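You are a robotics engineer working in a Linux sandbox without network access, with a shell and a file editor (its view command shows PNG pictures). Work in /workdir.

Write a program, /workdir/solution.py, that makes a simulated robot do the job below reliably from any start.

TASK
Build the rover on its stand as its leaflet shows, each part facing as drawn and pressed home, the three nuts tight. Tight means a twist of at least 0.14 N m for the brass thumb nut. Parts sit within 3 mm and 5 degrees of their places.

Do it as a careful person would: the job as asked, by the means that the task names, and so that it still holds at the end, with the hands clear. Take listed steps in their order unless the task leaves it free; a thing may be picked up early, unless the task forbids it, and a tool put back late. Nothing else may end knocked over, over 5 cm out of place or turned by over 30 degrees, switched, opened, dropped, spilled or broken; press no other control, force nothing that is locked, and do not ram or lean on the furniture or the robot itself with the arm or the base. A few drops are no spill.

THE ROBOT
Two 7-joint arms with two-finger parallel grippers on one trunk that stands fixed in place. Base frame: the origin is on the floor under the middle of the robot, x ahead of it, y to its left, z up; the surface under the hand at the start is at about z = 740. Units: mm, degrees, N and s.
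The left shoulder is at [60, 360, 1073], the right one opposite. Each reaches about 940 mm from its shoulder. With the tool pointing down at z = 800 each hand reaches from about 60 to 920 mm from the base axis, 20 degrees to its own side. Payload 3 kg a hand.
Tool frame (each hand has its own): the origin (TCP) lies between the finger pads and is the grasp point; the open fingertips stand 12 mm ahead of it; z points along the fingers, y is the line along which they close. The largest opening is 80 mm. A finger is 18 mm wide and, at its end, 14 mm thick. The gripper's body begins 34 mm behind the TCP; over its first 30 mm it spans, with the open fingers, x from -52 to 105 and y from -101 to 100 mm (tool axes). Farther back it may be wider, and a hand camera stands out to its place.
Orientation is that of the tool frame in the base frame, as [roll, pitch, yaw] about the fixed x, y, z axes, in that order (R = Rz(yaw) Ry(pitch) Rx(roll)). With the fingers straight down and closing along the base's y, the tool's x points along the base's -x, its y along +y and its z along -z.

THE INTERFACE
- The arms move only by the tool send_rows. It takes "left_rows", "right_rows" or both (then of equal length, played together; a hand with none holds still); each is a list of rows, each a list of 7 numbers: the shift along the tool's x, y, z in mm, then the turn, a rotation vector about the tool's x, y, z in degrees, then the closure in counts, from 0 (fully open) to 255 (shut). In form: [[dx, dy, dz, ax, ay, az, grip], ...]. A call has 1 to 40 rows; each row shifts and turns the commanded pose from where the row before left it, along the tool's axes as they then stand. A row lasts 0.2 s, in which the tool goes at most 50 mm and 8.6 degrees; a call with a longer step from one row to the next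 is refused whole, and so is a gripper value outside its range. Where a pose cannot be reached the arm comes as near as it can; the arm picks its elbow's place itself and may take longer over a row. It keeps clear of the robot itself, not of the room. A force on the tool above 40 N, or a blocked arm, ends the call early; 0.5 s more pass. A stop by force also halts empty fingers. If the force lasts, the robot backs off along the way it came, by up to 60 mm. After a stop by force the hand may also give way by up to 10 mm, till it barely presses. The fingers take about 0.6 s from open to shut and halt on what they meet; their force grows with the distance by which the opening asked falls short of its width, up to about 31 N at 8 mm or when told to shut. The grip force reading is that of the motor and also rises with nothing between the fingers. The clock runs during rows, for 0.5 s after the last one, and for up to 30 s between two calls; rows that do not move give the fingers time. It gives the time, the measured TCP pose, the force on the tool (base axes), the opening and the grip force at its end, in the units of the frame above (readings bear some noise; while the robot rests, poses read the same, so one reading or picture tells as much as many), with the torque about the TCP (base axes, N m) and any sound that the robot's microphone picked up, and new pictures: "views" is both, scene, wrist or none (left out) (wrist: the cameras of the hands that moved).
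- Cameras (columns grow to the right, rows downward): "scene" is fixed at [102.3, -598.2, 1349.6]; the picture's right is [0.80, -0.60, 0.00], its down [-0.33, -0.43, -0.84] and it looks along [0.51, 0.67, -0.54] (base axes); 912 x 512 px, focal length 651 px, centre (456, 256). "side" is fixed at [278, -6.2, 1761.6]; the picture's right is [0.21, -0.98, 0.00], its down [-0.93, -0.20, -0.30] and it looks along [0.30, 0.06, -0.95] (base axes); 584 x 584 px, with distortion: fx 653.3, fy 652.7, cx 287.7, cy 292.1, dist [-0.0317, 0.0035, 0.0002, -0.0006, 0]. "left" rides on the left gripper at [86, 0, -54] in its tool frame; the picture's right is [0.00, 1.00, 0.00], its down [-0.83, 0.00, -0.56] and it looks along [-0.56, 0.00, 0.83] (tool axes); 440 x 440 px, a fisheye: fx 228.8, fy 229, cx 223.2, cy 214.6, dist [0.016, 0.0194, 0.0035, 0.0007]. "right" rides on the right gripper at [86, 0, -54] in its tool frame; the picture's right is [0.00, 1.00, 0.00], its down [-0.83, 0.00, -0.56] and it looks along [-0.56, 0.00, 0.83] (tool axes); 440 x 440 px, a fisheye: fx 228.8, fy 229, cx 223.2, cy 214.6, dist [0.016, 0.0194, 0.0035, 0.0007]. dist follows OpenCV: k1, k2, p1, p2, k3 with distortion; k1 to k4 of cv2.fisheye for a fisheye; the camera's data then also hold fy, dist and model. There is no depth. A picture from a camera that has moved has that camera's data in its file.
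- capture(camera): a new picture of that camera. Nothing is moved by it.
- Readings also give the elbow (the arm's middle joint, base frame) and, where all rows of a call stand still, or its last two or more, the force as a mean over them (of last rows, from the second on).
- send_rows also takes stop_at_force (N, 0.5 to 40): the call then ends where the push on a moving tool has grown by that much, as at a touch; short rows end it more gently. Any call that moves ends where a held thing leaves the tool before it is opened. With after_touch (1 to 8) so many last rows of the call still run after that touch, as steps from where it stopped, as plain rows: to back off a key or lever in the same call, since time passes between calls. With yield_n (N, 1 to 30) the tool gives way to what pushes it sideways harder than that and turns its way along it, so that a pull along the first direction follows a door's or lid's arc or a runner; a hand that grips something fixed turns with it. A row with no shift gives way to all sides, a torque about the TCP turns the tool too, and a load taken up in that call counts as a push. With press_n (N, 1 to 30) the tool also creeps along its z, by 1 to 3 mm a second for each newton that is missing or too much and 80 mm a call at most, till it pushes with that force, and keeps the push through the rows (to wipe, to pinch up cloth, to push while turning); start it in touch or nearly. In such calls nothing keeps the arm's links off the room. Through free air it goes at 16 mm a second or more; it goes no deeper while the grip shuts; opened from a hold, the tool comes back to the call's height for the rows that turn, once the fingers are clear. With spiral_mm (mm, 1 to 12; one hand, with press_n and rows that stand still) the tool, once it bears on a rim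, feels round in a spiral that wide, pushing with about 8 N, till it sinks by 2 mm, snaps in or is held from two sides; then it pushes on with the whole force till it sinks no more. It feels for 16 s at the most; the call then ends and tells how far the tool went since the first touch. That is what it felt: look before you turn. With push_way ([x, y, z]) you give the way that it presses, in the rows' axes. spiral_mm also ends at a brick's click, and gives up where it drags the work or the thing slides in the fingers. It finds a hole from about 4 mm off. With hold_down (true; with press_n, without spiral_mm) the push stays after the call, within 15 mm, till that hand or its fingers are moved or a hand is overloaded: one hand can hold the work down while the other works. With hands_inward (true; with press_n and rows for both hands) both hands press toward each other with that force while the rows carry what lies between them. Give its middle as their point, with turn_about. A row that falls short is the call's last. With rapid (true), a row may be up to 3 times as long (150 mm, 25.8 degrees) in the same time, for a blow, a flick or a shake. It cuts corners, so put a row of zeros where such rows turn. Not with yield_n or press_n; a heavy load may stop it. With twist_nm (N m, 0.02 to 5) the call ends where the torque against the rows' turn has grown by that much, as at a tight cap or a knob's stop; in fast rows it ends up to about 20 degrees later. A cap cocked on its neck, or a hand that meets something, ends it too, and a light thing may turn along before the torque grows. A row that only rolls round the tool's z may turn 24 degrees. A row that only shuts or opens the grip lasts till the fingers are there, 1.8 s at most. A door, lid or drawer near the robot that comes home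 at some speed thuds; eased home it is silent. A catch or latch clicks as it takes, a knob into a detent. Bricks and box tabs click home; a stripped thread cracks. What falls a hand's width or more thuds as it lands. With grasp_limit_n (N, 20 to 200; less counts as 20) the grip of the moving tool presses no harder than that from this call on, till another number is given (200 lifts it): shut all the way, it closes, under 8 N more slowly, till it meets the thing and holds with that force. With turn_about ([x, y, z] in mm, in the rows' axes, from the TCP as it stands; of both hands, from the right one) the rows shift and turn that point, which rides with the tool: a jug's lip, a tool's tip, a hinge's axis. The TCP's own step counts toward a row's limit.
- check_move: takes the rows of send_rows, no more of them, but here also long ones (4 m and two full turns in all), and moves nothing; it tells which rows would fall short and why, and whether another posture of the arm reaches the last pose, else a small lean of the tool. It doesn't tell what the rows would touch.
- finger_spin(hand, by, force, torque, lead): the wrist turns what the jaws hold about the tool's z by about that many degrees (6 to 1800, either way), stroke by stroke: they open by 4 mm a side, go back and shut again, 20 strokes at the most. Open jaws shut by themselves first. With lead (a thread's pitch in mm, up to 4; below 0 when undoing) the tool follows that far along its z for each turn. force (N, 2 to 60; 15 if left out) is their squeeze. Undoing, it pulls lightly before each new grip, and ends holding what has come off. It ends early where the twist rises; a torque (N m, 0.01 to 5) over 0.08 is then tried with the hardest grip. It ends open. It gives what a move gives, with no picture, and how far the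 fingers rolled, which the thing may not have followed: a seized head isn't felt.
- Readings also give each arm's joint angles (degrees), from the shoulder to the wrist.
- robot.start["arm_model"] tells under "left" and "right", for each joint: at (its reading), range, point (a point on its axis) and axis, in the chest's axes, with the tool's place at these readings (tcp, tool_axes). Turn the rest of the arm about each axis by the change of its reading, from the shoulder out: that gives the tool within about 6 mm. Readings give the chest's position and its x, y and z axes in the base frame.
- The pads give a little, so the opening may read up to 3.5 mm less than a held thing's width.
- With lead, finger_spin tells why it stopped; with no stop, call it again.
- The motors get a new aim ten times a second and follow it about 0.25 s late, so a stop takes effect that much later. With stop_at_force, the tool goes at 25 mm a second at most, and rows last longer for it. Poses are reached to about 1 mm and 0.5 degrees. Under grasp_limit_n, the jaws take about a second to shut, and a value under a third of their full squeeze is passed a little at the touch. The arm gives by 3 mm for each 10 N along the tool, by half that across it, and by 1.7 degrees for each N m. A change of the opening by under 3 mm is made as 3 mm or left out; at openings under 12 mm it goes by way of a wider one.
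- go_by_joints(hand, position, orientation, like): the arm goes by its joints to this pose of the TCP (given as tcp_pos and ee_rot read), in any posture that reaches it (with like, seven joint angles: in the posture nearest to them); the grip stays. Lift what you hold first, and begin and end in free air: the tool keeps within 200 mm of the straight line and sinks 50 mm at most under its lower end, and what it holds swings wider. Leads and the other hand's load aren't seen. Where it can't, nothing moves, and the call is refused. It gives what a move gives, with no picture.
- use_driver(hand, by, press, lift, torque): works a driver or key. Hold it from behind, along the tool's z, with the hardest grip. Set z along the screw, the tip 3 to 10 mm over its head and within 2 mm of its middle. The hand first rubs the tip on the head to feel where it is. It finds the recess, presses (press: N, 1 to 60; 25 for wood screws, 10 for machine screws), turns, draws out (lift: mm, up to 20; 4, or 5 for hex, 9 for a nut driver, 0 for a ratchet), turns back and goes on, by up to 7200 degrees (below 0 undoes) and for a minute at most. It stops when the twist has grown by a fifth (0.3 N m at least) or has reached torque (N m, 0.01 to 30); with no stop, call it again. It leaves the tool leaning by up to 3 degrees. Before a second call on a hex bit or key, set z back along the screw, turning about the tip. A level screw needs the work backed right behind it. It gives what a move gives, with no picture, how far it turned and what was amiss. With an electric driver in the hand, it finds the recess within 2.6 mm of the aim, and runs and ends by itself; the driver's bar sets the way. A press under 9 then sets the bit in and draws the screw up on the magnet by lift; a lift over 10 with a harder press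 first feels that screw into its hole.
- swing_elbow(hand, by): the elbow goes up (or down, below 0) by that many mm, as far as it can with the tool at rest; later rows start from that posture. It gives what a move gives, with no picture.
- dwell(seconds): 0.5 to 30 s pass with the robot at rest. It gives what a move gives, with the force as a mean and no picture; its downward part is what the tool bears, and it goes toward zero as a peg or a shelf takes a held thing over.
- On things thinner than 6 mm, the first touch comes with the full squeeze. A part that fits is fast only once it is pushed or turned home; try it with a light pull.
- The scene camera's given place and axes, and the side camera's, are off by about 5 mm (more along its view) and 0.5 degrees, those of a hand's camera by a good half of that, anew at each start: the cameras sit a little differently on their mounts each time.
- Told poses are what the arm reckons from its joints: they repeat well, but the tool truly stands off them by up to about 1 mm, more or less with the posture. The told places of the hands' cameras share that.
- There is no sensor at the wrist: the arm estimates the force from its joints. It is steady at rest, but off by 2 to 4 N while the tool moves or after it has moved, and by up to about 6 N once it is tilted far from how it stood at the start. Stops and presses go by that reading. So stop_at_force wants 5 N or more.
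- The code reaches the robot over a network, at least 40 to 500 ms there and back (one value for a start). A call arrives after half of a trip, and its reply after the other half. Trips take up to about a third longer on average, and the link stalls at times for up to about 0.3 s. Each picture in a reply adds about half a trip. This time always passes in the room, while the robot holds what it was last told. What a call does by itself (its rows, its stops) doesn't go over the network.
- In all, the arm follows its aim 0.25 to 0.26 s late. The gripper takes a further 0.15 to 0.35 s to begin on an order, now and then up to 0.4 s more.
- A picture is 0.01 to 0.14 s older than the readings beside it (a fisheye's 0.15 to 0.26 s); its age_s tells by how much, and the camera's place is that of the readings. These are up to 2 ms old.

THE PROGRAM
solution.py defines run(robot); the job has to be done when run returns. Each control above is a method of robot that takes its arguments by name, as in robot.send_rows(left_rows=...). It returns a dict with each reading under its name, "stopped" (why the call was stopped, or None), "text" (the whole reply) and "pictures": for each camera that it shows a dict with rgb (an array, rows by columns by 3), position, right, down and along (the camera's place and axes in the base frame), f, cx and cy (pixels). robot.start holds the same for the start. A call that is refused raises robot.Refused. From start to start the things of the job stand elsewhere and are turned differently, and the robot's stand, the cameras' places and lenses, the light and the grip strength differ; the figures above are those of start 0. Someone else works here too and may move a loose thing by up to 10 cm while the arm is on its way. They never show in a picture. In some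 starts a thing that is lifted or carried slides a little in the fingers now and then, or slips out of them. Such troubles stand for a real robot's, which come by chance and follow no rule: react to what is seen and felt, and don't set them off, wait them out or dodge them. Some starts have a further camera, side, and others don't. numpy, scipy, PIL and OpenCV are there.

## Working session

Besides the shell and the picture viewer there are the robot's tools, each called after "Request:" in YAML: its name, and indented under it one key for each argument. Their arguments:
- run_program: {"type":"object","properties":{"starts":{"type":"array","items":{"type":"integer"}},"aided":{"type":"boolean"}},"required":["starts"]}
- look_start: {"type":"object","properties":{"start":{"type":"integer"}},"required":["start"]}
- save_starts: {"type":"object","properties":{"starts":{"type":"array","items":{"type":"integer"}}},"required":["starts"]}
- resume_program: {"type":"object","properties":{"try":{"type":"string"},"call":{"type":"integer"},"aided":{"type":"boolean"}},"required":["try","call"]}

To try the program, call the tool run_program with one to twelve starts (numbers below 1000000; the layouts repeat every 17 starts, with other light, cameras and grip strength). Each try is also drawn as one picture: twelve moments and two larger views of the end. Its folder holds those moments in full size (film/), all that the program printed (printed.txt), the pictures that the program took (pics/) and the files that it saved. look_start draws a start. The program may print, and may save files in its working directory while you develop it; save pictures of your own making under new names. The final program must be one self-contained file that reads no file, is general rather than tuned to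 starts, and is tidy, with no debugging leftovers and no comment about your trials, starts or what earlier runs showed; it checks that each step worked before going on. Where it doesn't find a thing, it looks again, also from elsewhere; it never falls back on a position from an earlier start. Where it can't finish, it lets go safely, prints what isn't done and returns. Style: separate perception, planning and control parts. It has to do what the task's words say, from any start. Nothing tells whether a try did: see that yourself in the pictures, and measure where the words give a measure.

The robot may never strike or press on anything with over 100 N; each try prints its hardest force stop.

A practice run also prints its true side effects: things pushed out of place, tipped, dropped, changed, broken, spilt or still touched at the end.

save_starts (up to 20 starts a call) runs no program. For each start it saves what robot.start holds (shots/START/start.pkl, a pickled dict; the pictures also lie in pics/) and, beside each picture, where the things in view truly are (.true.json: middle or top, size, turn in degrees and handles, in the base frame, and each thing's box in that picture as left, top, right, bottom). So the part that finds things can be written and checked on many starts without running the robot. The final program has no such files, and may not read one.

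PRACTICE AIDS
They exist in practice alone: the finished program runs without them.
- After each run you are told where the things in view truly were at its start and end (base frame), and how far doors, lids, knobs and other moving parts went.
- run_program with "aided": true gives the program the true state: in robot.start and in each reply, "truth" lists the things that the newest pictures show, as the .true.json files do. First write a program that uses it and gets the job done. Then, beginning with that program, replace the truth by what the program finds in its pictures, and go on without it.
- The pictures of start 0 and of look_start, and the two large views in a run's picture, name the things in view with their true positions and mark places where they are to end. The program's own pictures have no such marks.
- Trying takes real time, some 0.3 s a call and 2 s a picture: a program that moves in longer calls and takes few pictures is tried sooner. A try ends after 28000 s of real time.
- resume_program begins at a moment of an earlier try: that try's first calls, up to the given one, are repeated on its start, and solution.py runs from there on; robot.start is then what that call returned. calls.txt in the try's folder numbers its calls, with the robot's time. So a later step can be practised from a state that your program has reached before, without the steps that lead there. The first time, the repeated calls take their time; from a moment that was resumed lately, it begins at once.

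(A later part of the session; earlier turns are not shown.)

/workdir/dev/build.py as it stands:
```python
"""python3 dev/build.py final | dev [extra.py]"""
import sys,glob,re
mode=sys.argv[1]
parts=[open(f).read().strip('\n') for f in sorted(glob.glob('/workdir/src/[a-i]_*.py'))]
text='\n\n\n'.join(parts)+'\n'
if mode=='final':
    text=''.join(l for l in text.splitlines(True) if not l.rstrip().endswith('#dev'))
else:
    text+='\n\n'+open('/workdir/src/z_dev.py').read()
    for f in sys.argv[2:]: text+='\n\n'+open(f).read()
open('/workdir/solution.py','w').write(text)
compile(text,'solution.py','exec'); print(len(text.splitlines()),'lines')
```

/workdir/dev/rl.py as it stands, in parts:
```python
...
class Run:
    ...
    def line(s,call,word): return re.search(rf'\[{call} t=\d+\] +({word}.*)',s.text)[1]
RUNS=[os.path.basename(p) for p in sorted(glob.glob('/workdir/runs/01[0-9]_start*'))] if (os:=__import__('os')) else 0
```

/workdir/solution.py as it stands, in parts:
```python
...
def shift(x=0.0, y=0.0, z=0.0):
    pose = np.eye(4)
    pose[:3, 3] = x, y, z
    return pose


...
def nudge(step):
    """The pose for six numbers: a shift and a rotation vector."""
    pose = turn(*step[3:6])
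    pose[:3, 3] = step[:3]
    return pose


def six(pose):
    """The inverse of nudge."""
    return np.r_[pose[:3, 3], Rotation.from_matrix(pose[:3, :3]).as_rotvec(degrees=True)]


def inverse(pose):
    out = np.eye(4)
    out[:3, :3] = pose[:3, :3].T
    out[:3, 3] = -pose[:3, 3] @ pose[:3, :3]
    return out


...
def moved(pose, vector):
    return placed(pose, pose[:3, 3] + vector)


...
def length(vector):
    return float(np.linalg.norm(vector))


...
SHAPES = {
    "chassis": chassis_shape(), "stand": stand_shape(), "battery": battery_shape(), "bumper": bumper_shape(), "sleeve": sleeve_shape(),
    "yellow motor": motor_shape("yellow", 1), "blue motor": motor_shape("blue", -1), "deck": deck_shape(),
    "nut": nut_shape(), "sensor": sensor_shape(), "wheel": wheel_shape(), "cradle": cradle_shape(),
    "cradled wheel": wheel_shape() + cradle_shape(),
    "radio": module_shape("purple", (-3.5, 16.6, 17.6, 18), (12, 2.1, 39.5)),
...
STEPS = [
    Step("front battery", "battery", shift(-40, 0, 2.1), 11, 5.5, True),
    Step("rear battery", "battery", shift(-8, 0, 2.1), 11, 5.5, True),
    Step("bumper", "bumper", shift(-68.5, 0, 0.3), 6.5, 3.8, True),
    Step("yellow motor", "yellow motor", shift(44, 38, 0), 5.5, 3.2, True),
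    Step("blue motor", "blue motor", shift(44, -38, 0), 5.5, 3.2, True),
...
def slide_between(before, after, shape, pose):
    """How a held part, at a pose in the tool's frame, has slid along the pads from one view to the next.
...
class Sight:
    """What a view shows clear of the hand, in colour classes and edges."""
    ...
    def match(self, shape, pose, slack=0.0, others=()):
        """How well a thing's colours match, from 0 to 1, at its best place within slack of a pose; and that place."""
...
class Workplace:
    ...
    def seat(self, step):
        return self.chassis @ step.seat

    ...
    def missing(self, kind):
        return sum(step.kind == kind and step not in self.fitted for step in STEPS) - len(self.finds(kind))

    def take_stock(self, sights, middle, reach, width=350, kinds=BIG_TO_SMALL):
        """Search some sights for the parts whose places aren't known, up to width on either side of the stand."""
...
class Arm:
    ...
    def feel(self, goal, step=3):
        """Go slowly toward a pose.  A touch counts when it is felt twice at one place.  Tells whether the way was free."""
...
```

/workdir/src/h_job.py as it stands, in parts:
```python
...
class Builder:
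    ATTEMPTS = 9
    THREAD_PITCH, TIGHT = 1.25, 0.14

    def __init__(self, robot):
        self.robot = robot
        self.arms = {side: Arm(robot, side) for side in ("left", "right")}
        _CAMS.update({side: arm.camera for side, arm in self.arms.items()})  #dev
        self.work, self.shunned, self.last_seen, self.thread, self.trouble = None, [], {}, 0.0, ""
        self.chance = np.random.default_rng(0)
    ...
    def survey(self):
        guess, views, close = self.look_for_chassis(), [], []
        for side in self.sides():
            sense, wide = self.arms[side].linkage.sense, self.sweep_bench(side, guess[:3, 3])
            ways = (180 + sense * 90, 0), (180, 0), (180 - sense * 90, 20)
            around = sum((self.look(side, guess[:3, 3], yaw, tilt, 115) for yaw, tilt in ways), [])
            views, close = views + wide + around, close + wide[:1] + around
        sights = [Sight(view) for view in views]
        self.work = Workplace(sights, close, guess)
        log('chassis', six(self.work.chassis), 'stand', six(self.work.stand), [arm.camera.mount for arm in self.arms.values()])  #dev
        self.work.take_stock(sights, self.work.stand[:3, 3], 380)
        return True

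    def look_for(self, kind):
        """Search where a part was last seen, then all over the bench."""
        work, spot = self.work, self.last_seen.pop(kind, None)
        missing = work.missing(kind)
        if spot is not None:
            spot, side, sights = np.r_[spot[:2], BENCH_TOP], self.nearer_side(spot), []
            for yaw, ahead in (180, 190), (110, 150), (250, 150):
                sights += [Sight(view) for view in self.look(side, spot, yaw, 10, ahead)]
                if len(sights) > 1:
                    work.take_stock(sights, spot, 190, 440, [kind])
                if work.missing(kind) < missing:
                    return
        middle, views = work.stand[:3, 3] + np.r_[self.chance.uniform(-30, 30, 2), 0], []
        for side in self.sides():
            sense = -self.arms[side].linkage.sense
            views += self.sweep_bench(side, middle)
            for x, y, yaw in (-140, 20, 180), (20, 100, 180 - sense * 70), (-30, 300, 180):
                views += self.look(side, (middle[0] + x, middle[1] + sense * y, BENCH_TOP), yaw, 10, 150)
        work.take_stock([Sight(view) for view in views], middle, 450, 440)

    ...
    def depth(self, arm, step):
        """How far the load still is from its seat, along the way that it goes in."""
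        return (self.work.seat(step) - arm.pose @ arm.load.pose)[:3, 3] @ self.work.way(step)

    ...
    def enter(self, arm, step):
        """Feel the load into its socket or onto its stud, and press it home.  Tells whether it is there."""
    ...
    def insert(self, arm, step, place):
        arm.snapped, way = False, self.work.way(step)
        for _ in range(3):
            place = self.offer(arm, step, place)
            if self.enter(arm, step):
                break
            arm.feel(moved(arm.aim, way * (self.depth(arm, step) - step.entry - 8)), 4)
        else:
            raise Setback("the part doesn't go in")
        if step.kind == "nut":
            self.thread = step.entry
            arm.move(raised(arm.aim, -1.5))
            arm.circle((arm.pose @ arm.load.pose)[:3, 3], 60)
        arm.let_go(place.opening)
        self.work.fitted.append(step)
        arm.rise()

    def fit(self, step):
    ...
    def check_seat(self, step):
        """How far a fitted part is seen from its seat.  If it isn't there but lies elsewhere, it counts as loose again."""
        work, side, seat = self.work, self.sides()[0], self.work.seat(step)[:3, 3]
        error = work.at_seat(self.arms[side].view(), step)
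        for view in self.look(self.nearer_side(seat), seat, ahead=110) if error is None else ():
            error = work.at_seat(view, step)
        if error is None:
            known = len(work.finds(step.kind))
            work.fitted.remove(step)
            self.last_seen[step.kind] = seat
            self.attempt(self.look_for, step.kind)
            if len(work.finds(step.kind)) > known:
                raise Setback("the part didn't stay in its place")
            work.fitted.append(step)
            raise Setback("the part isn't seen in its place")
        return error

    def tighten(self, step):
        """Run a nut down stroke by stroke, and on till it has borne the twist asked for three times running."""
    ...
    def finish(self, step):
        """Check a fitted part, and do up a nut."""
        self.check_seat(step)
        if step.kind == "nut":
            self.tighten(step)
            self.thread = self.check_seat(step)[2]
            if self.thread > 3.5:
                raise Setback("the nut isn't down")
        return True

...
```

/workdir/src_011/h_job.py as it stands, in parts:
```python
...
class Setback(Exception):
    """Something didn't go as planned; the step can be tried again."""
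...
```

```bash
cd /workdir; grep -h "pressed" runs/011_*/log.txt | grep False | head; python3 - <<'EOF'
s=open('/workdir/src/h_job.py').read()
s=s.replace("ATTEMPTS = 9","ATTEMPTS = 12")
s=s.replace('''            if self.enter(arm, step):
                break
            arm.feel(moved(arm.aim, way * (self.depth(arm, step) - step.entry - 8)), 4)
        else:''','''            if self.enter(arm, step):
                break
            if not arm.feel(moved(arm.aim, way * (self.depth(arm, step) - step.entry - 8)), 4) and self.depth(arm, step) < 1.5:
                break
        else:''')
s=s.replace('''        """How far a fitted part is seen from its seat.  If it isn't there but lies elsewhere, it counts as loose again."""''','''        """How far a fitted part is seen from its seat, if at all.  One that turns up elsewhere counts as loose again."""''')
s=s.replace('''            work.fitted.append(step)
            raise Setback("the part isn't seen in its place")
        return error''','''            work.fitted.append(step)
        return error''')
s=s.replace('''        self.check_seat(step)
        if step.kind == "nut":
            self.tighten(step)
            self.thread = self.check_seat(step)[2]
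            if self.thread > 3.5:
                raise Setback("the nut isn't down")
        return True''','''        error = self.check_seat(step)
        if step.kind == "nut":
            self.tighten(step)
            error = self.check_seat(step)
        if error is None or length(error) > 3.5:
            self.thread = 0.0 if error is None else error[2]
            raise Setback("the part isn't seen in its place")
        return True''')
s=s.replace('''        self.work.take_stock(sights, self.work.stand[:3, 3], 380)
        return True''','''        self.work.take_stock(sights, self.work.stand[:3, 3], 380)
        if any(self.work.missing(step.kind) for step in STEPS):
            self.search_bench()
        return True''')
s=s.replace('''                if work.missing(kind) < missing:
                    return
        middle, views = work.stand[:3, 3] + np.r_''','''                if work.missing(kind) < missing:
                    return
        self.search_bench()

    def search_bench(self):
        middle, views = self.work.stand[:3, 3] + np.r_''')
s=s.replace("        work.take_stock([Sight(view) for view in views], middle, 450, 440)","        self.work.take_stock([Sight(view) for view in views], middle, 450, 440)")
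open('/workdir/src/h_job.py','w').write(s)
EOF
python3 dev/build.py dev; cat > dev/names.py <<'EOF'
"""undefined global names in solution.py"""
import ast,builtins,symtable,sys
src=open('/workdir/solution.py').read(); top=symtable.symtable(src,'s','exec'); G={s.get_name() for s in top.get_symbols() if s.is_assigned() or s.is_imported() or s.is_namespace()}|set(dir(builtins))
used=set()
def walk(t):
    for s in t.get_symbols():
        if s.is_referenced() and (s.is_global() or t is top):
            used.add(s.get_name())
            if s.get_name() not in G: print('UNDEFINED',s.get_name(),'in',t.get_name())
    for c in t.get_children(): walk(c)
walk(top); print('unused globals',sorted(G-set(dir(builtins))-used))
tree=ast.parse(src); attrs={n.attr for n in ast.walk(tree) if isinstance(n,ast.Attribute) and isinstance(n.ctx,ast.Load)}
print('unused methods',[f.name for c in tree.body if isinstance(c,ast.ClassDef) for f in c.body if isinstance(f,ast.FunctionDef) and f.name not in attrs and not f.name.startswith('__')])
defs={f.name for c in tree.body if isinstance(c,ast.ClassDef) for f in c.body if isinstance(f,ast.FunctionDef)}|{n.attr for n in ast.walk(tree) if isinstance(n,ast.Attribute) and isinstance(n.ctx,ast.Store)}|{n.id for n in ast.walk(tree) if isinstance(n,ast.Name) and isinstance(n.ctx,ast.Store)}
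import numpy,cv2,math,itertools
print('unknown attrs',sorted(a for a in attrs-defs if not any(hasattr(o,a) for o in(numpy,numpy.ndarray,cv2,math,itertools,list,dict,str,numpy.linalg))))
print('long lines',sum(len(l)>140 and not l.endswith('#dev') for l in src.splitlines()))
EOF
python3 dev/names.py; export OMP_NUM_THREADS=1; cat > dev/t_slide.py <<'EOF'
exec(open('/workdir/dev/rl.py').read())
for name in sys.argv[1:] or RUNS:
    r=Run(name); out=[]; first_=None; n=0; zs=[]
    for prev,rec in zip(r.R,r.R[1:]):
        if rec['label']!='hand': continue
        v,scene=r.rec(rec); m=re.match(r'in hand (.*?) ([\d.]+) \[(.*)\]',r.line(rec['call'],'in hand')); step=np.array(m[3].split(),float)
        if prev['label']=='confirm':
            fr=shift(z=7); first_=v,inverse(fr@nudge(step)@inverse(fr))@inverse(v.tool)@scene[0][1]; continue
        t=time.time(); s,sc=slide_between(first_[0],v,SHAPES[m[1]],first_[1]); n+=1; s=six(shift(z=-7)@s@shift(z=7))[[0,2,4]]
        if np.abs(s).max()>0 or sc<0.3: out.append(f"{rec['call']} {m[1]} {s.round(1).tolist()} {sc:.2f}")
        else: zs.append(sc)
    print(name[4:],n,f'zero min {min(zs):.2f} med {np.median(zs):.2f} {time.time()-t:.1f}s |','; '.join(out),flush=True)
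EOF
python3 dev/t_slide.py
```

```text
2056 lines
unused globals ['LIKENESS', 'START', 'material', 'run', 'time']
unused methods []
unknown attrs ['Refused', 'as_matrix', 'as_rotvec', 'at', 'capture', 'default_rng', 'findall', 'from_euler', 'from_matrix', 'getcwd', 'go_by_joints', 'lru_cache', 'send_rows', 'suppress', 'uniform']
long lines 4
start0 5 zero min 0.39 med 0.56 1.3s | 
start4 19 zero min 0.46 med 0.57 1.4s | 
start7 18 zero min 0.49 med 0.76 1.0s | 167 bumper [-0.3, -0.4, 0.0] 0.76; 176 bumper [-0.4, -0.7, 1.5] 0.72; 236 bumper [-0.4, -0.7, 1.5] 0.75; 245 bumper [-0.5, -0.8, 0.0] 0.75; 284 bumper [0.4, -1.1, -1.5] 0.78; 293 bumper [0.4, -1.1, -1.5] 0.78; 356 bumper [-0.3, -0.4, 0.0] 0.72; 393 bumper [-0.2, -0.5, -1.5] 0.68; 400 bumper [0.5, -1.0, 0.0] 0.61
start102 17 zero min 0.45 med 0.60 1.2s | 
start103 30 zero min 0.47 med 0.56 1.1s | 204 blue motor [0.0, 0.0, 0.0] 0.29; 373 nut [-0.3, -0.4, 0.0] 0.56; 380 nut [0.1, -1.6, 0.0] 0.49; 383 nut [0.1, -1.6, 0.0] 0.50; 390 nut [0.4, -1.6, -9.0] 0.49; 393 nut [-0.5, -1.2, -9.0] 0.49; 438 nut [-0.5, -0.6, 0.0] 0.46; 445 nut [0.3, -1.2, 0.0] 0.41; 479 nut [-0.4, -0.6, 0.0] 0.58; 486 nut [-0.6, -0.8, 0.0] 0.52; 520 nut [-0.3, -0.4, 0.0] 0.54; 527 nut [-0.3, -0.4, 0.0] 0.54; 563 nut [-0.4, -0.6, 1.5] 0.53; 570 nut [-0.4, -0.6, 0.0] 0.55; 605 nut [0.3, -1.2, 0.0] 0.53; 612 nut [-0.6, -0.8, 0.0] 0.52
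start104 15 zero min 0.49 med 0.58 1.1s | 
start105 8 zero min 0.42 med 0.60 0.8s | 
start107 11 zero min 0.46 med 0.63 0.8s | 269 blue motor [0.3, 2.6, 3.0] 0.65; 278 blue motor [-0.3, 2.3, -1.5] 0.64; 287 blue motor [-0.0, 2.5, 4.5] 0.62
start108 11 zero min 0.36 med 0.49 1.1s | 212 blue motor [-0.0, 1.8, 1.5] 0.44
start109 17 zero min 0.33 med 0.49 1.5s | 260 blue motor [0.0, 0.0, 0.0] 0.28
start110 18 zero min 0.34 med 0.57 1.4s | 
start111 13 zero min 0.51 med 0.58 0.8s | 
start112 21 zero min 0.38 med 0.55 1.2s | 
start113 7 zero min 0.39 med 0.56 1.0s | 
start114 9 zero min 0.34 med 0.49 0.8s | 
```

Request:
run_program:
  starts: [120,121,122,123,124,125,126,127,128,129,130,131]

```text
start 120: the program ran to its end; ended at 1381 s after 850 calls; force stops 0; side effects: none; picture: runs/012_start120/film.png
truly, at the start (base frame, mm): controller deck middle [761.0, 223.0, 750.0], turned -100.0 degrees; spacer sleeve middle [503.0, -288.0, 754.0], turned 176.0 degrees; spacer sleeve middle [550.0, -4.0, 754.0], turned 4.0 degrees; spacer sleeve middle [673.0, -216.0, 754.0], turned 2.0 degrees; yellow gear motor middle [693.0, 110.0, 751.0], turned 1.0 degrees; rover wheel middle [606.0, 145.0, 771.0], turned 0.0 degrees; battery middle [657.0, 275.0, 747.0], turned -79.0 degrees; blue gear motor middle [644.0, -261.0, 751.0], turned 89.0 degrees; rover wheel middle [606.0, -185.0, 771.0], turned -180.0 degrees; battery middle [478.0, 233.0, 747.0], turned -76.0 degrees; brass thumb nut middle [511.0, -236.0, 748.0], turned -13.0 degrees; brass thumb nut middle [468.0, 70.0, 748.0], turned 155.0 degrees; brass thumb nut middle [665.0, -130.0, 748.0], turned 97.0 degrees; driver module middle [737.0, -193.0, 750.0], turned 143.0 degrees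; radio module middle [497.0, -63.0, 760.0], turned 65.0 degrees; range sensor middle [840.0, -276.0, 754.0], turned 108.0 degrees
truly, at the end (base frame, mm): controller deck middle [696.0, -19.0, 808.0], turned -90.0 degrees; spacer sleeve middle [657.0, -60.0, 784.0], turned -137.0 degrees; spacer sleeve middle [738.0, -19.0, 784.0], turned -1.0 degrees; spacer sleeve middle [656.0, 22.0, 784.0], turned 79.0 degrees; yellow gear motor middle [724.0, 19.0, 781.0], turned -90.0 degrees; rover wheel middle [744.0, 44.0, 781.0], turned -180.0 degrees; battery middle [640.0, -20.0, 779.0], turned -90.0 degrees; blue gear motor middle [724.0, -57.0, 781.0], turned -90.0 degrees; rover wheel middle [744.0, -82.0, 781.0], turned 180.0 degrees; battery middle [672.0, -19.0, 779.0], turned -90.0 degrees; brass thumb nut middle [656.0, -60.0, 809.0], turned 51.0 degrees; brass thumb nut middle [738.0, -19.0, 809.0], turned 169.0 degrees; brass thumb nut middle [656.0, 22.0, 809.0], turned 90.0 degrees; driver module middle [708.0, 14.0, 812.0], turned -90.0 degrees; radio module middle [708.0, -52.0, 821.0], turned -90.0 degrees; range sensor middle [651.0, -19.0, 816.0], turned -90.0 degrees

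start 121: the program ran to its end; ended at 1776 s after 1189 calls; force stops 0; side effects: none; picture: runs/012_start121/film.png
truly, at the start (base frame, mm): controller deck middle [844.0, 175.0, 750.0], turned 173.0 degrees; spacer sleeve middle [799.0, 83.0, 754.0], turned 175.0 degrees; spacer sleeve middle [641.0, -123.0, 754.0], turned -46.0 degrees; spacer sleeve middle [805.0, -231.0, 754.0], turned -3.0 degrees; yellow gear motor middle [607.0, 165.0, 751.0], turned -86.0 degrees; rover wheel middle [706.0, 145.0, 771.0], turned 0.0 degrees; battery middle [678.0, 252.0, 747.0], turned -101.0 degrees; blue gear motor middle [784.0, -126.0, 751.0], turned 72.0 degrees; rover wheel middle [706.0, -185.0, 771.0], turned -180.0 degrees; battery middle [583.0, 258.0, 747.0], turned -110.0 degrees; brass thumb nut middle [605.0, -235.0, 748.0], turned -30.0 degrees; brass thumb nut middle [615.0, 24.0, 748.0], turned 51.0 degrees; brass thumb nut middle [691.0, 79.0, 748.0], turned -8.0 degrees; driver module middle [870.0, -122.0, 750.0], turned 104.0 degrees; radio module middle [704.0, -132.0, 760.0], turned -137.0 degrees; range sensor middle [829.0, -300.0, 754.0], turned -139.0 degrees
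truly, at the end (base frame, mm): controller deck middle [796.0, -20.0, 808.0], turned -89.0 degrees; spacer sleeve middle [756.0, 21.0, 784.0], turned 151.0 degrees; spacer sleeve middle [838.0, -19.0, 784.0], turned 63.0 degrees; spacer sleeve middle [757.0, -60.0, 784.0], turned 62.0 degrees; yellow gear motor middle [824.0, 19.0, 781.0], turned -89.0 degrees; rover wheel middle [844.0, 44.0, 781.0], turned -179.0 degrees; battery middle [740.0, -20.0, 779.0], turned -90.0 degrees; blue gear motor middle [825.0, -57.0, 781.0], turned -89.0 degrees; rover wheel middle [845.0, -82.0, 781.0], turned 1.0 degrees; battery middle [772.0, -20.0, 779.0], turned -89.0 degrees; brass thumb nut middle [838.0, -19.0, 809.0], turned -168.0 degrees; brass thumb nut middle [756.0, 21.0, 809.0], turned 27.0 degrees; brass thumb nut middle [757.0, -61.0, 809.0], turned -21.0 degrees; driver module middle [808.0, 13.0, 812.0], turned -89.0 degrees; radio module middle [809.0, -53.0, 821.0], turned -90.0 degrees; range sensor middle [751.0, -20.0, 816.0], turned -89.0 degrees

start 122: the program ran to its end; ended at 1666 s after 961 calls; force stops 0; side effects: none; picture: runs/012_start122/film.png
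truly, at the start (base frame, mm): controller deck middle [766.0, 197.0, 750.0], turned 109.0 degrees; spacer sleeve middle [539.0, -133.0, 754.0], turned -3.0 degrees; spacer sleeve middle [594.0, -91.0, 754.0], turned -38.0 degrees; spacer sleeve middle [723.0, -154.0, 754.0], turned 165.0 degrees; yellow gear motor middle [637.0, 233.0, 751.0], turned -78.0 degrees; rover wheel middle [656.0, 95.0, 771.0], turned 0.0 degrees; battery middle [664.0, 155.0, 747.0], turned -73.0 degrees; blue gear motor middle [575.0, -12.0, 751.0], turned -152.0 degrees; rover wheel middle [656.0, -235.0, 771.0], turned -180.0 degrees; battery middle [551.0, 195.0, 747.0], turned -97.0 degrees; brass thumb nut middle [556.0, 79.0, 748.0], turned 156.0 degrees; brass thumb nut middle [524.0, -192.0, 748.0], turned -92.0 degrees; brass thumb nut middle [678.0, -330.0, 748.0], turned -107.0 degrees; driver module middle [768.0, -202.0, 750.0], turned 128.0 degrees; radio module middle [799.0, -326.0, 760.0], turned 70.0 degrees; range sensor middle [769.0, 77.0, 754.0], turned -89.0 degrees
truly, at the end (base frame, mm): controller deck middle [745.0, -69.0, 808.0], turned -90.0 degrees; spacer sleeve middle [787.0, -69.0, 784.0], turned -121.0 degrees; spacer sleeve middle [705.0, -28.0, 784.0], turned -64.0 degrees; spacer sleeve middle [706.0, -110.0, 784.0], turned 171.0 degrees; yellow gear motor middle [774.0, -31.0, 781.0], turned -90.0 degrees; rover wheel middle [794.0, -6.0, 781.0], turned -180.0 degrees; battery middle [690.0, -70.0, 779.0], turned -90.0 degrees; blue gear motor middle [774.0, -107.0, 781.0], turned -90.0 degrees; rover wheel middle [794.0, -132.0, 781.0], turned 180.0 degrees; battery middle [722.0, -69.0, 779.0], turned -90.0 degrees; brass thumb nut middle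 [706.0, -28.0, 809.0], turned 98.0 degrees; brass thumb nut middle [706.0, -110.0, 809.0], turned -34.0 degrees; brass thumb nut middle [788.0, -69.0, 809.0], turned -124.0 degrees; driver module middle [757.0, -36.0, 812.0], turned -90.0 degrees; radio module middle [757.0, -102.0, 821.0], turned -90.0 degrees; range sensor middle [700.0, -69.0, 816.0], turned -90.0 degrees

start 123: the program ran to its end; ended at 1228 s after 862 calls; force stops 0; side effects: none; picture: runs/012_start123/film.png
truly, at the start (base frame, mm): controller deck middle [746.0, 104.0, 750.0], turned -93.0 degrees; spacer sleeve middle [559.0, -194.0, 754.0], turned 42.0 degrees; spacer sleeve middle [758.0, 4.0, 754.0], turned -19.0 degrees; spacer sleeve middle [600.0, -226.0, 754.0], turned 104.0 degrees; yellow gear motor middle [621.0, 144.0, 751.0], turned -86.0 degrees; rover wheel middle [606.0, 45.0, 771.0], turned 0.0 degrees; battery middle [534.0, 177.0, 747.0], turned -106.0 degrees; blue gear motor middle [764.0, -275.0, 751.0], turned -132.0 degrees; rover wheel middle [606.0, -285.0, 771.0], turned -180.0 degrees; battery middle [472.0, 27.0, 747.0], turned -118.0 degrees; brass thumb nut middle [661.0, -231.0, 748.0], turned -120.0 degrees; brass thumb nut middle [563.0, -367.0, 748.0], turned 174.0 degrees; brass thumb nut middle [540.0, -68.0, 748.0], turned 34.0 degrees; driver module middle [771.0, -378.0, 750.0], turned -169.0 degrees; radio module middle [493.0, -312.0, 760.0], turned -162.0 degrees; range sensor middle [536.0, -232.0, 754.0], turned 11.0 degrees
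truly, at the end (base frame, mm): controller deck middle [696.0, -119.0, 808.0], turned -89.0 degrees; spacer sleeve middle [738.0, -119.0, 784.0], turned 30.0 degrees; spacer sleeve middle [656.0, -161.0, 784.0], turned 34.0 degrees; spacer sleeve middle [656.0, -79.0, 784.0], turned 136.0 degrees; yellow gear motor middle [724.0, -81.0, 781.0], turned -89.0 degrees; rover wheel middle [743.0, -56.0, 781.0], turned 1.0 degrees; battery middle [672.0, -120.0, 779.0], turned -89.0 degrees; blue gear motor middle [725.0, -157.0, 781.0], turned -89.0 degrees; rover wheel middle [745.0, -182.0, 781.0], turned 1.0 degrees; battery middle [640.0, -120.0, 779.0], turned -89.0 degrees; brass thumb nut middle [657.0, -161.0, 809.0], turned -110.0 degrees; brass thumb nut middle [656.0, -79.0, 809.0], turned -133.0 degrees; brass thumb nut middle [738.0, -119.0, 809.0], turned 46.0 degrees; driver module middle [708.0, -86.0, 812.0], turned -89.0 degrees; radio module middle [708.0, -152.0, 821.0], turned -90.0 degrees; range sensor middle [651.0, -120.0, 816.0], turned -89.0 degrees

start 124: the program ran to its end; ended at 1591 s after 915 calls; force stops 0; side effects: none; picture: runs/012_start124/film.png
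truly, at the start (base frame, mm): controller deck middle [790.0, 195.0, 750.0], turned 132.0 degrees; spacer sleeve middle [793.0, -158.0, 754.0], turned 127.0 degrees; spacer sleeve middle [554.0, -69.0, 754.0], turned -155.0 degrees; spacer sleeve middle [634.0, 36.0, 754.0], turned 171.0 degrees; yellow gear motor middle [695.0, 33.0, 751.0], turned -108.0 degrees; rover wheel middle [656.0, 95.0, 771.0], turned 0.0 degrees; battery middle [607.0, 177.0, 747.0], turned -117.0 degrees; blue gear motor middle [822.0, -338.0, 751.0], turned -80.0 degrees; rover wheel middle [656.0, -235.0, 771.0], turned -180.0 degrees; battery middle [532.0, 172.0, 747.0], turned -109.0 degrees; brass thumb nut middle [590.0, -240.0, 748.0], turned 28.0 degrees; brass thumb nut middle [546.0, 62.0, 748.0], turned 73.0 degrees; brass thumb nut middle [500.0, -122.0, 748.0], turned -57.0 degrees; driver module middle [631.0, -173.0, 750.0], turned 106.0 degrees; radio module middle [654.0, -334.0, 760.0], turned -20.0 degrees; range sensor middle [848.0, 23.0, 754.0], turned 108.0 degrees
truly, at the end (base frame, mm): controller deck middle [746.0, -69.0, 808.0], turned -90.0 degrees; spacer sleeve middle [706.0, -110.0, 784.0], turned 93.0 degrees; spacer sleeve middle [706.0, -28.0, 784.0], turned -180.0 degrees; spacer sleeve middle [787.0, -69.0, 784.0], turned 145.0 degrees; yellow gear motor middle [774.0, -31.0, 781.0], turned -90.0 degrees; rover wheel middle [794.0, -6.0, 781.0], turned -180.0 degrees; battery middle [690.0, -70.0, 780.0], turned -90.0 degrees; blue gear motor middle [774.0, -107.0, 781.0], turned -90.0 degrees; rover wheel middle [794.0, -132.0, 781.0], turned -180.0 degrees; battery middle [722.0, -70.0, 779.0], turned -90.0 degrees; brass thumb nut middle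 [706.0, -111.0, 809.0], turned 73.0 degrees; brass thumb nut middle [788.0, -69.0, 809.0], turned 37.0 degrees; brass thumb nut middle [706.0, -29.0, 809.0], turned -148.0 degrees; driver module middle [758.0, -36.0, 812.0], turned -90.0 degrees; radio module middle [758.0, -103.0, 821.0], turned -90.0 degrees; range sensor middle [701.0, -70.0, 816.0], turned -89.0 degrees
setback [337] deck the part isn't between the fingers
setback [341] deck the part isn't where it was

start 125: the program ran to its end; ended at 1758 s after 944 calls; force stops 0; side effects: none; picture: runs/012_start125/film.png
truly, at the start (base frame, mm): controller deck middle [741.0, 200.0, 750.0], turned -140.0 degrees; spacer sleeve middle [536.0, -215.0, 754.0], turned 58.0 degrees; spacer sleeve middle [800.0, 18.0, 754.0], turned -117.0 degrees; spacer sleeve middle [609.0, -167.0, 754.0], turned 175.0 degrees; yellow gear motor middle [598.0, 244.0, 751.0], turned 167.0 degrees; rover wheel middle [606.0, 95.0, 771.0], turned 0.0 degrees; battery middle [525.0, 77.0, 747.0], turned -114.0 degrees; blue gear motor middle [485.0, -283.0, 751.0], turned -24.0 degrees; rover wheel middle [606.0, -235.0, 771.0], turned -180.0 degrees; battery middle [542.0, 232.0, 747.0], turned -116.0 degrees; brass thumb nut middle [463.0, 7.0, 748.0], turned -112.0 degrees; brass thumb nut middle [725.0, -262.0, 748.0], turned 8.0 degrees; brass thumb nut middle [903.0, -361.0, 748.0], turned -57.0 degrees; driver module middle [693.0, -198.0, 750.0], turned 85.0 degrees; radio module middle [715.0, -360.0, 760.0], turned -152.0 degrees; range sensor middle [683.0, 57.0, 754.0], turned 128.0 degrees
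truly, at the end (base frame, mm): controller deck middle [695.0, -70.0, 808.0], turned -90.0 degrees; spacer sleeve middle [655.0, -28.0, 784.0], turned 127.0 degrees; spacer sleeve middle [655.0, -111.0, 784.0], turned -135.0 degrees; spacer sleeve middle [737.0, -69.0, 784.0], turned 166.0 degrees; yellow gear motor middle [724.0, -31.0, 781.0], turned -90.0 degrees; rover wheel middle [743.0, -6.0, 781.0], turned -180.0 degrees; battery middle [640.0, -70.0, 780.0], turned -90.0 degrees; blue gear motor middle [724.0, -107.0, 781.0], turned -90.0 degrees; rover wheel middle [744.0, -132.0, 781.0], turned -180.0 degrees; battery middle [672.0, -70.0, 779.0], turned -90.0 degrees; brass thumb nut middle [656.0, -29.0, 809.0], turned -167.0 degrees; brass thumb nut middle [738.0, -69.0, 809.0], turned 14.0 degrees; brass thumb nut middle [656.0, -111.0, 809.0], turned 0.0 degrees; driver module middle [707.0, -37.0, 812.0], turned -91.0 degrees; radio module middle [707.0, -103.0, 821.0], turned -90.0 degrees; range sensor middle [650.0, -70.0, 816.0], turned -90.0 degrees
setback [611] right nut there is no way to take the part
setback [621] right nut there is no way to take the part
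setback [629] right nut there is no way to take the part

start 126: the program ran to its end; ended at 1317 s after 920 calls; force stops 0; side effects: none; picture: runs/012_start126/film.png
truly, at the start (base frame, mm): controller deck middle [799.0, 139.0, 750.0], turned 176.0 degrees; spacer sleeve middle [573.0, -308.0, 754.0], turned -154.0 degrees; spacer sleeve middle [661.0, 246.0, 754.0], turned 59.0 degrees; spacer sleeve middle [818.0, -250.0, 754.0], turned 103.0 degrees; yellow gear motor middle [595.0, 237.0, 751.0], turned 102.0 degrees; rover wheel middle [656.0, 95.0, 771.0], turned 0.0 degrees; battery middle [594.0, 103.0, 747.0], turned -106.0 degrees; blue gear motor middle [548.0, -222.0, 751.0], turned -89.0 degrees; rover wheel middle [656.0, -235.0, 771.0], turned -180.0 degrees; battery middle [527.0, 54.0, 747.0], turned -116.0 degrees; brass thumb nut middle [639.0, -367.0, 748.0], turned 134.0 degrees; brass thumb nut middle [855.0, -216.0, 748.0], turned -12.0 degrees; brass thumb nut middle [743.0, -240.0, 748.0], turned 11.0 degrees; driver module middle [860.0, -157.0, 750.0], turned 156.0 degrees; radio module middle [907.0, -328.0, 760.0], turned -83.0 degrees; range sensor middle [620.0, -181.0, 754.0], turned 16.0 degrees
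truly, at the end (base frame, mm): controller deck middle [746.0, -69.0, 808.0], turned -90.0 degrees; spacer sleeve middle [706.0, -110.0, 784.0], turned 133.0 degrees; spacer sleeve middle [706.0, -29.0, 784.0], turned 40.0 degrees; spacer sleeve middle [788.0, -69.0, 784.0], turned 124.0 degrees; yellow gear motor middle [774.0, -31.0, 781.0], turned -90.0 degrees; rover wheel middle [794.0, -6.0, 781.0], turned -180.0 degrees; battery middle [722.0, -70.0, 779.0], turned -89.0 degrees; blue gear motor middle [774.0, -107.0, 781.0], turned -89.0 degrees; rover wheel middle [795.0, -132.0, 781.0], turned -180.0 degrees; battery middle [690.0, -70.0, 779.0], turned -89.0 degrees; brass thumb nut middle [706.0, -29.0, 809.0], turned 178.0 degrees; brass thumb nut middle [706.0, -111.0, 809.0], turned 70.0 degrees; brass thumb nut middle [788.0, -69.0, 809.0], turned 20.0 degrees; driver module middle [758.0, -36.0, 812.0], turned -90.0 degrees; radio module middle [758.0, -102.0, 821.0], turned -89.0 degrees; range sensor middle [701.0, -69.0, 816.0], turned -90.0 degrees

start 127: the program ran to its end; ended at 1413 s after 924 calls; force stops 0; side effects: none; picture: runs/012_start127/film.png
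truly, at the start (base frame, mm): controller deck middle [720.0, 247.0, 750.0], turned 91.0 degrees; spacer sleeve middle [788.0, -67.0, 754.0], turned 44.0 degrees; spacer sleeve middle [500.0, 322.0, 754.0], turned 6.0 degrees; spacer sleeve middle [617.0, 141.0, 754.0], turned -35.0 degrees; yellow gear motor middle [760.0, 132.0, 751.0], turned -47.0 degrees; rover wheel middle [606.0, 195.0, 771.0], turned 0.0 degrees; battery middle [541.0, 301.0, 747.0], turned -113.0 degrees; blue gear motor middle [508.0, -47.0, 751.0], turned -156.0 degrees; rover wheel middle [606.0, -135.0, 771.0], turned -180.0 degrees; battery middle [501.0, 173.0, 747.0], turned -99.0 degrees; brass thumb nut middle [584.0, -212.0, 748.0], turned -29.0 degrees; brass thumb nut middle [525.0, -210.0, 748.0], turned 6.0 degrees; brass thumb nut middle [793.0, -249.0, 748.0], turned -159.0 degrees; driver module middle [497.0, 50.0, 750.0], turned 89.0 degrees; radio module middle [713.0, -163.0, 760.0], turned -112.0 degrees; range sensor middle [872.0, -250.0, 754.0], turned 41.0 degrees
truly, at the end (base frame, mm): controller deck middle [720.0, 247.0, 750.0], turned 91.0 degrees; spacer sleeve middle [788.0, -67.0, 754.0], turned 44.0 degrees; spacer sleeve middle [500.0, 322.0, 754.0], turned 6.0 degrees; spacer sleeve middle [617.0, 141.0, 754.0], turned -35.0 degrees; yellow gear motor middle [760.0, 132.0, 751.0], turned -47.0 degrees; rover wheel middle [606.0, 195.0, 771.0], turned 0.0 degrees; battery middle [640.0, 30.0, 779.0], turned -90.0 degrees; blue gear motor middle [508.0, -47.0, 751.0], turned -156.0 degrees; rover wheel middle [606.0, -135.0, 771.0], turned -180.0 degrees; brass thumb nut middle [584.0, -212.0, 748.0], turned -29.0 degrees; brass thumb nut middle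 [525.0, -210.0, 748.0], turned 6.0 degrees; brass thumb nut middle [793.0, -249.0, 748.0], turned -159.0 degrees; driver module middle [497.0, 50.0, 750.0], turned 89.0 degrees; radio module middle [713.0, -163.0, 760.0], turned -112.0 degrees; range sensor middle [872.0, -250.0, 754.0], turned 41.0 degrees; bumper middle [587.0, 270.0, 748.0], turned -135.0 degrees
setback [119] bumper the part slipped out of the fingers
setback [196] bumper the part slipped out of the fingers
setback [295] bumper the part doesn't go in
setback [373] bumper the part doesn't go in
setback [451] bumper the part doesn't go in
setback [526] bumper the part doesn't go in
setback [602] bumper the part doesn't go in
setback [679] bumper the part doesn't go in
setback [755] bumper the part doesn't go in
setback [833] bumper the part doesn't go in
setback [911] bumper the part doesn't go in
Not done: bumper, yellow motor, blue motor, rear sleeve, left sleeve, right sleeve, deck, rear nut, left nut, right nut, sensor, driver module, radio module, left wheel, right wheel (the part doesn't go in).

start 128: the program ran to its end; ended at 1561 s after 1088 calls; force stops 0; side effects: none; picture: runs/012_start128/film.png
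truly, at the start (base frame, mm): controller deck middle [825.0, 315.0, 750.0], turned 91.0 degrees; spacer sleeve middle [653.0, -211.0, 754.0], turned 83.0 degrees; spacer sleeve middle [736.0, 335.0, 754.0], turned -98.0 degrees; spacer sleeve middle [599.0, -74.0, 754.0], turned -107.0 degrees; yellow gear motor middle [828.0, 180.0, 751.0], turned 12.0 degrees; rover wheel middle [706.0, 195.0, 771.0], turned 0.0 degrees; battery middle [634.0, 282.0, 747.0], turned -103.0 degrees; blue gear motor middle [566.0, 134.0, 751.0], turned 161.0 degrees; rover wheel middle [706.0, -135.0, 771.0], turned -180.0 degrees; battery middle [585.0, 249.0, 747.0], turned -85.0 degrees; brass thumb nut middle [739.0, 126.0, 748.0], turned -150.0 degrees; brass thumb nut middle [630.0, -149.0, 748.0], turned 150.0 degrees; brass thumb nut middle [607.0, 25.0, 748.0], turned -137.0 degrees; driver module middle [879.0, 193.0, 750.0], turned -162.0 degrees; radio module middle [644.0, -78.0, 760.0], turned -45.0 degrees; range sensor middle [712.0, -62.0, 754.0], turned -113.0 degrees
truly, at the end (base frame, mm): controller deck middle [796.0, 31.0, 808.0], turned -89.0 degrees; spacer sleeve middle [757.0, -11.0, 784.0], turned 144.0 degrees; spacer sleeve middle [838.0, 31.0, 784.0], turned 108.0 degrees; spacer sleeve middle [756.0, 71.0, 784.0], turned -149.0 degrees; yellow gear motor middle [824.0, 69.0, 781.0], turned -89.0 degrees; rover wheel middle [844.0, 94.0, 781.0], turned -179.0 degrees; battery middle [740.0, 30.0, 779.0], turned -89.0 degrees; blue gear motor middle [825.0, -7.0, 781.0], turned -89.0 degrees; rover wheel middle [845.0, -32.0, 781.0], turned 1.0 degrees; battery middle [772.0, 30.0, 779.0], turned -89.0 degrees; brass thumb nut middle [757.0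, -11.0, 809.0], turned -123.0 degrees; brass thumb nut middle [756.0, 71.0, 809.0], turned 109.0 degrees; brass thumb nut middle [838.0, 31.0, 809.0], turned -27.0 degrees; driver module middle [808.0, 64.0, 812.0], turned -88.0 degrees; radio module middle [809.0, -2.0, 821.0], turned -88.0 degrees; range sensor middle [751.0, 30.0, 816.0], turned -89.0 degrees

start 129: the program ran to its end; ended at 1748 s after 946 calls; force stops 0; side effects: none; picture: runs/012_start129/film.png
truly, at the start (base frame, mm): controller deck middle [775.0, 157.0, 750.0], turned -67.0 degrees; spacer sleeve middle [595.0, -119.0, 754.0], turned -53.0 degrees; spacer sleeve middle [518.0, -203.0, 754.0], turned 86.0 degrees; spacer sleeve middle [644.0, -270.0, 754.0], turned 118.0 degrees; yellow gear motor middle [552.0, 149.0, 751.0], turned 178.0 degrees; rover wheel middle [656.0, 145.0, 771.0], turned 0.0 degrees; battery middle [630.0, 202.0, 747.0], turned -87.0 degrees; blue gear motor middle [729.0, -130.0, 751.0], turned -99.0 degrees; rover wheel middle [656.0, -185.0, 771.0], turned -180.0 degrees; battery middle [592.0, 275.0, 747.0], turned -104.0 degrees; brass thumb nut middle [517.0, 25.0, 748.0], turned -144.0 degrees; brass thumb nut middle [500.0, -50.0, 748.0], turned 61.0 degrees; brass thumb nut middle [549.0, -59.0, 748.0], turned 89.0 degrees; driver module middle [647.0, 88.0, 750.0], turned 85.0 degrees; radio module middle [736.0, -248.0, 760.0], turned 146.0 degrees; range sensor middle [824.0, -247.0, 754.0], turned -16.0 degrees
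truly, at the end (base frame, mm): controller deck middle [746.0, -19.0, 808.0], turned -90.0 degrees; spacer sleeve middle [706.0, 22.0, 784.0], turned -82.0 degrees; spacer sleeve middle [707.0, -60.0, 784.0], turned 7.0 degrees; spacer sleeve middle [788.0, -19.0, 784.0], turned 72.0 degrees; yellow gear motor middle [774.0, 19.0, 781.0], turned -90.0 degrees; rover wheel middle [794.0, 44.0, 781.0], turned 1.0 degrees; battery middle [690.0, -20.0, 779.0], turned -90.0 degrees; blue gear motor middle [774.0, -57.0, 781.0], turned -90.0 degrees; rover wheel middle [794.0, -82.0, 781.0], turned -180.0 degrees; battery middle [722.0, -20.0, 779.0], turned -90.0 degrees; brass thumb nut middle [788.0, -19.0, 809.0], turned 117.0 degrees; brass thumb nut middle [706.0, -61.0, 809.0], turned -9.0 degrees; brass thumb nut middle [706.0, 21.0, 809.0], turned 60.0 degrees; driver module middle [758.0, 14.0, 812.0], turned -90.0 degrees; radio module middle [758.0, -52.0, 821.0], turned -90.0 degrees; range sensor middle [701.0, -19.0, 816.0], turned -89.0 degrees

start 130: the program ran to its end; ended at 1300 s after 906 calls; force stops 0; side effects: none; picture: runs/012_start130/film.png
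truly, at the start (base frame, mm): controller deck middle [749.0, 146.0, 750.0], turned 0.0 degrees; spacer sleeve middle [517.0, 177.0, 754.0], turned 7.0 degrees; spacer sleeve middle [461.0, 96.0, 754.0], turned -178.0 degrees; spacer sleeve middle [511.0, -294.0, 754.0], turned 7.0 degrees; yellow gear motor middle [643.0, 197.0, 751.0], turned -135.0 degrees; rover wheel middle [606.0, 95.0, 771.0], turned 0.0 degrees; battery middle [520.0, 57.0, 747.0], turned -122.0 degrees; blue gear motor middle [552.0, -374.0, 751.0], turned -13.0 degrees; rover wheel middle [606.0, -235.0, 771.0], turned -180.0 degrees; battery middle [467.0, 203.0, 747.0], turned -73.0 degrees; brass thumb nut middle [543.0, -122.0, 748.0], turned -100.0 degrees; brass thumb nut middle [628.0, -171.0, 748.0], turned -58.0 degrees; brass thumb nut middle [688.0, -220.0, 748.0], turned -72.0 degrees; driver module middle [519.0, -10.0, 750.0], turned 43.0 degrees; radio module middle [529.0, -221.0, 760.0], turned -148.0 degrees; range sensor middle [631.0, -326.0, 754.0], turned -116.0 degrees
truly, at the end (base frame, mm): controller deck middle [696.0, -69.0, 808.0], turned -90.0 degrees; spacer sleeve middle [656.0, -28.0, 784.0], turned -52.0 degrees; spacer sleeve middle [737.0, -69.0, 784.0], turned -102.0 degrees; spacer sleeve middle [656.0, -110.0, 784.0], turned -81.0 degrees; yellow gear motor middle [724.0, -31.0, 781.0], turned -90.0 degrees; rover wheel middle [744.0, -6.0, 781.0], turned 1.0 degrees; battery middle [640.0, -70.0, 779.0], turned -90.0 degrees; blue gear motor middle [724.0, -107.0, 781.0], turned -90.0 degrees; rover wheel middle [744.0, -132.0, 781.0], turned 0.0 degrees; battery middle [672.0, -69.0, 779.0], turned -90.0 degrees; brass thumb nut middle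 [656.0, -29.0, 809.0], turned -154.0 degrees; brass thumb nut middle [656.0, -111.0, 809.0], turned 9.0 degrees; brass thumb nut middle [738.0, -69.0, 809.0], turned -93.0 degrees; driver module middle [707.0, -36.0, 812.0], turned -90.0 degrees; radio module middle [708.0, -102.0, 821.0], turned -89.0 degrees; range sensor middle [650.0, -69.0, 816.0], turned -90.0 degrees

start 131: the program ran to its end; ended at 1657 s after 1142 calls; force stops 0; side effects: none; picture: runs/012_start131/film.png
truly, at the start (base frame, mm): controller deck middle [829.0, 130.0, 750.0], turned -81.0 degrees; spacer sleeve middle [562.0, -247.0, 754.0], turned 166.0 degrees; spacer sleeve middle [749.0, -164.0, 754.0], turned -21.0 degrees; spacer sleeve middle [583.0, -11.0, 754.0], turned -109.0 degrees; yellow gear motor middle [629.0, -98.0, 751.0], turned -176.0 degrees; rover wheel middle [706.0, 95.0, 771.0], turned 0.0 degrees; battery middle [572.0, 102.0, 747.0], turned -57.0 degrees; blue gear motor middle [793.0, -348.0, 751.0], turned -164.0 degrees; rover wheel middle [706.0, -235.0, 771.0], turned -180.0 degrees; battery middle [682.0, 235.0, 747.0], turned -106.0 degrees; brass thumb nut middle [612.0, -275.0, 748.0], turned 110.0 degrees; brass thumb nut middle [628.0, 103.0, 748.0], turned 83.0 degrees; brass thumb nut middle [890.0, -276.0, 748.0], turned 136.0 degrees; driver module middle [766.0, -276.0, 750.0], turned -128.0 degrees; radio module middle [798.0, -192.0, 760.0], turned -111.0 degrees; range sensor middle [851.0, -180.0, 754.0], turned -81.0 degrees
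truly, at the end (base frame, mm): controller deck middle [796.0, -69.0, 808.0], turned -89.0 degrees; spacer sleeve middle [756.0, -28.0, 784.0], turned -132.0 degrees; spacer sleeve middle [756.0, -111.0, 784.0], turned -35.0 degrees; spacer sleeve middle [838.0, -69.0, 784.0], turned 10.0 degrees; yellow gear motor middle [824.0, -31.0, 781.0], turned -89.0 degrees; rover wheel middle [843.0, -6.0, 781.0], turned -179.0 degrees; battery middle [740.0, -70.0, 779.0], turned -89.0 degrees; blue gear motor middle [825.0, -107.0, 781.0], turned -90.0 degrees; rover wheel middle [845.0, -132.0, 781.0], turned 0.0 degrees; battery middle [772.0, -70.0, 779.0], turned -90.0 degrees; brass thumb nut middle [757.0, -111.0, 809.0], turned 160.0 degrees; brass thumb nut middle [756.0, -29.0, 809.0], turned 133.0 degrees; brass thumb nut middle [838.0, -69.0, 809.0], turned 133.0 degrees; driver module middle [807.0, -36.0, 812.0], turned -89.0 degrees; radio module middle [808.0, -102.0, 821.0], turned -89.0 degrees; range sensor middle [750.0, -70.0, 816.0], turned -89.0 degrees
setback [221] yellow motor the part slipped out of the fingers
setback [956] driver module something is in the way of the hand
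setback [991] driver module the part has moved
setback [1026] radio module the part has moved
```

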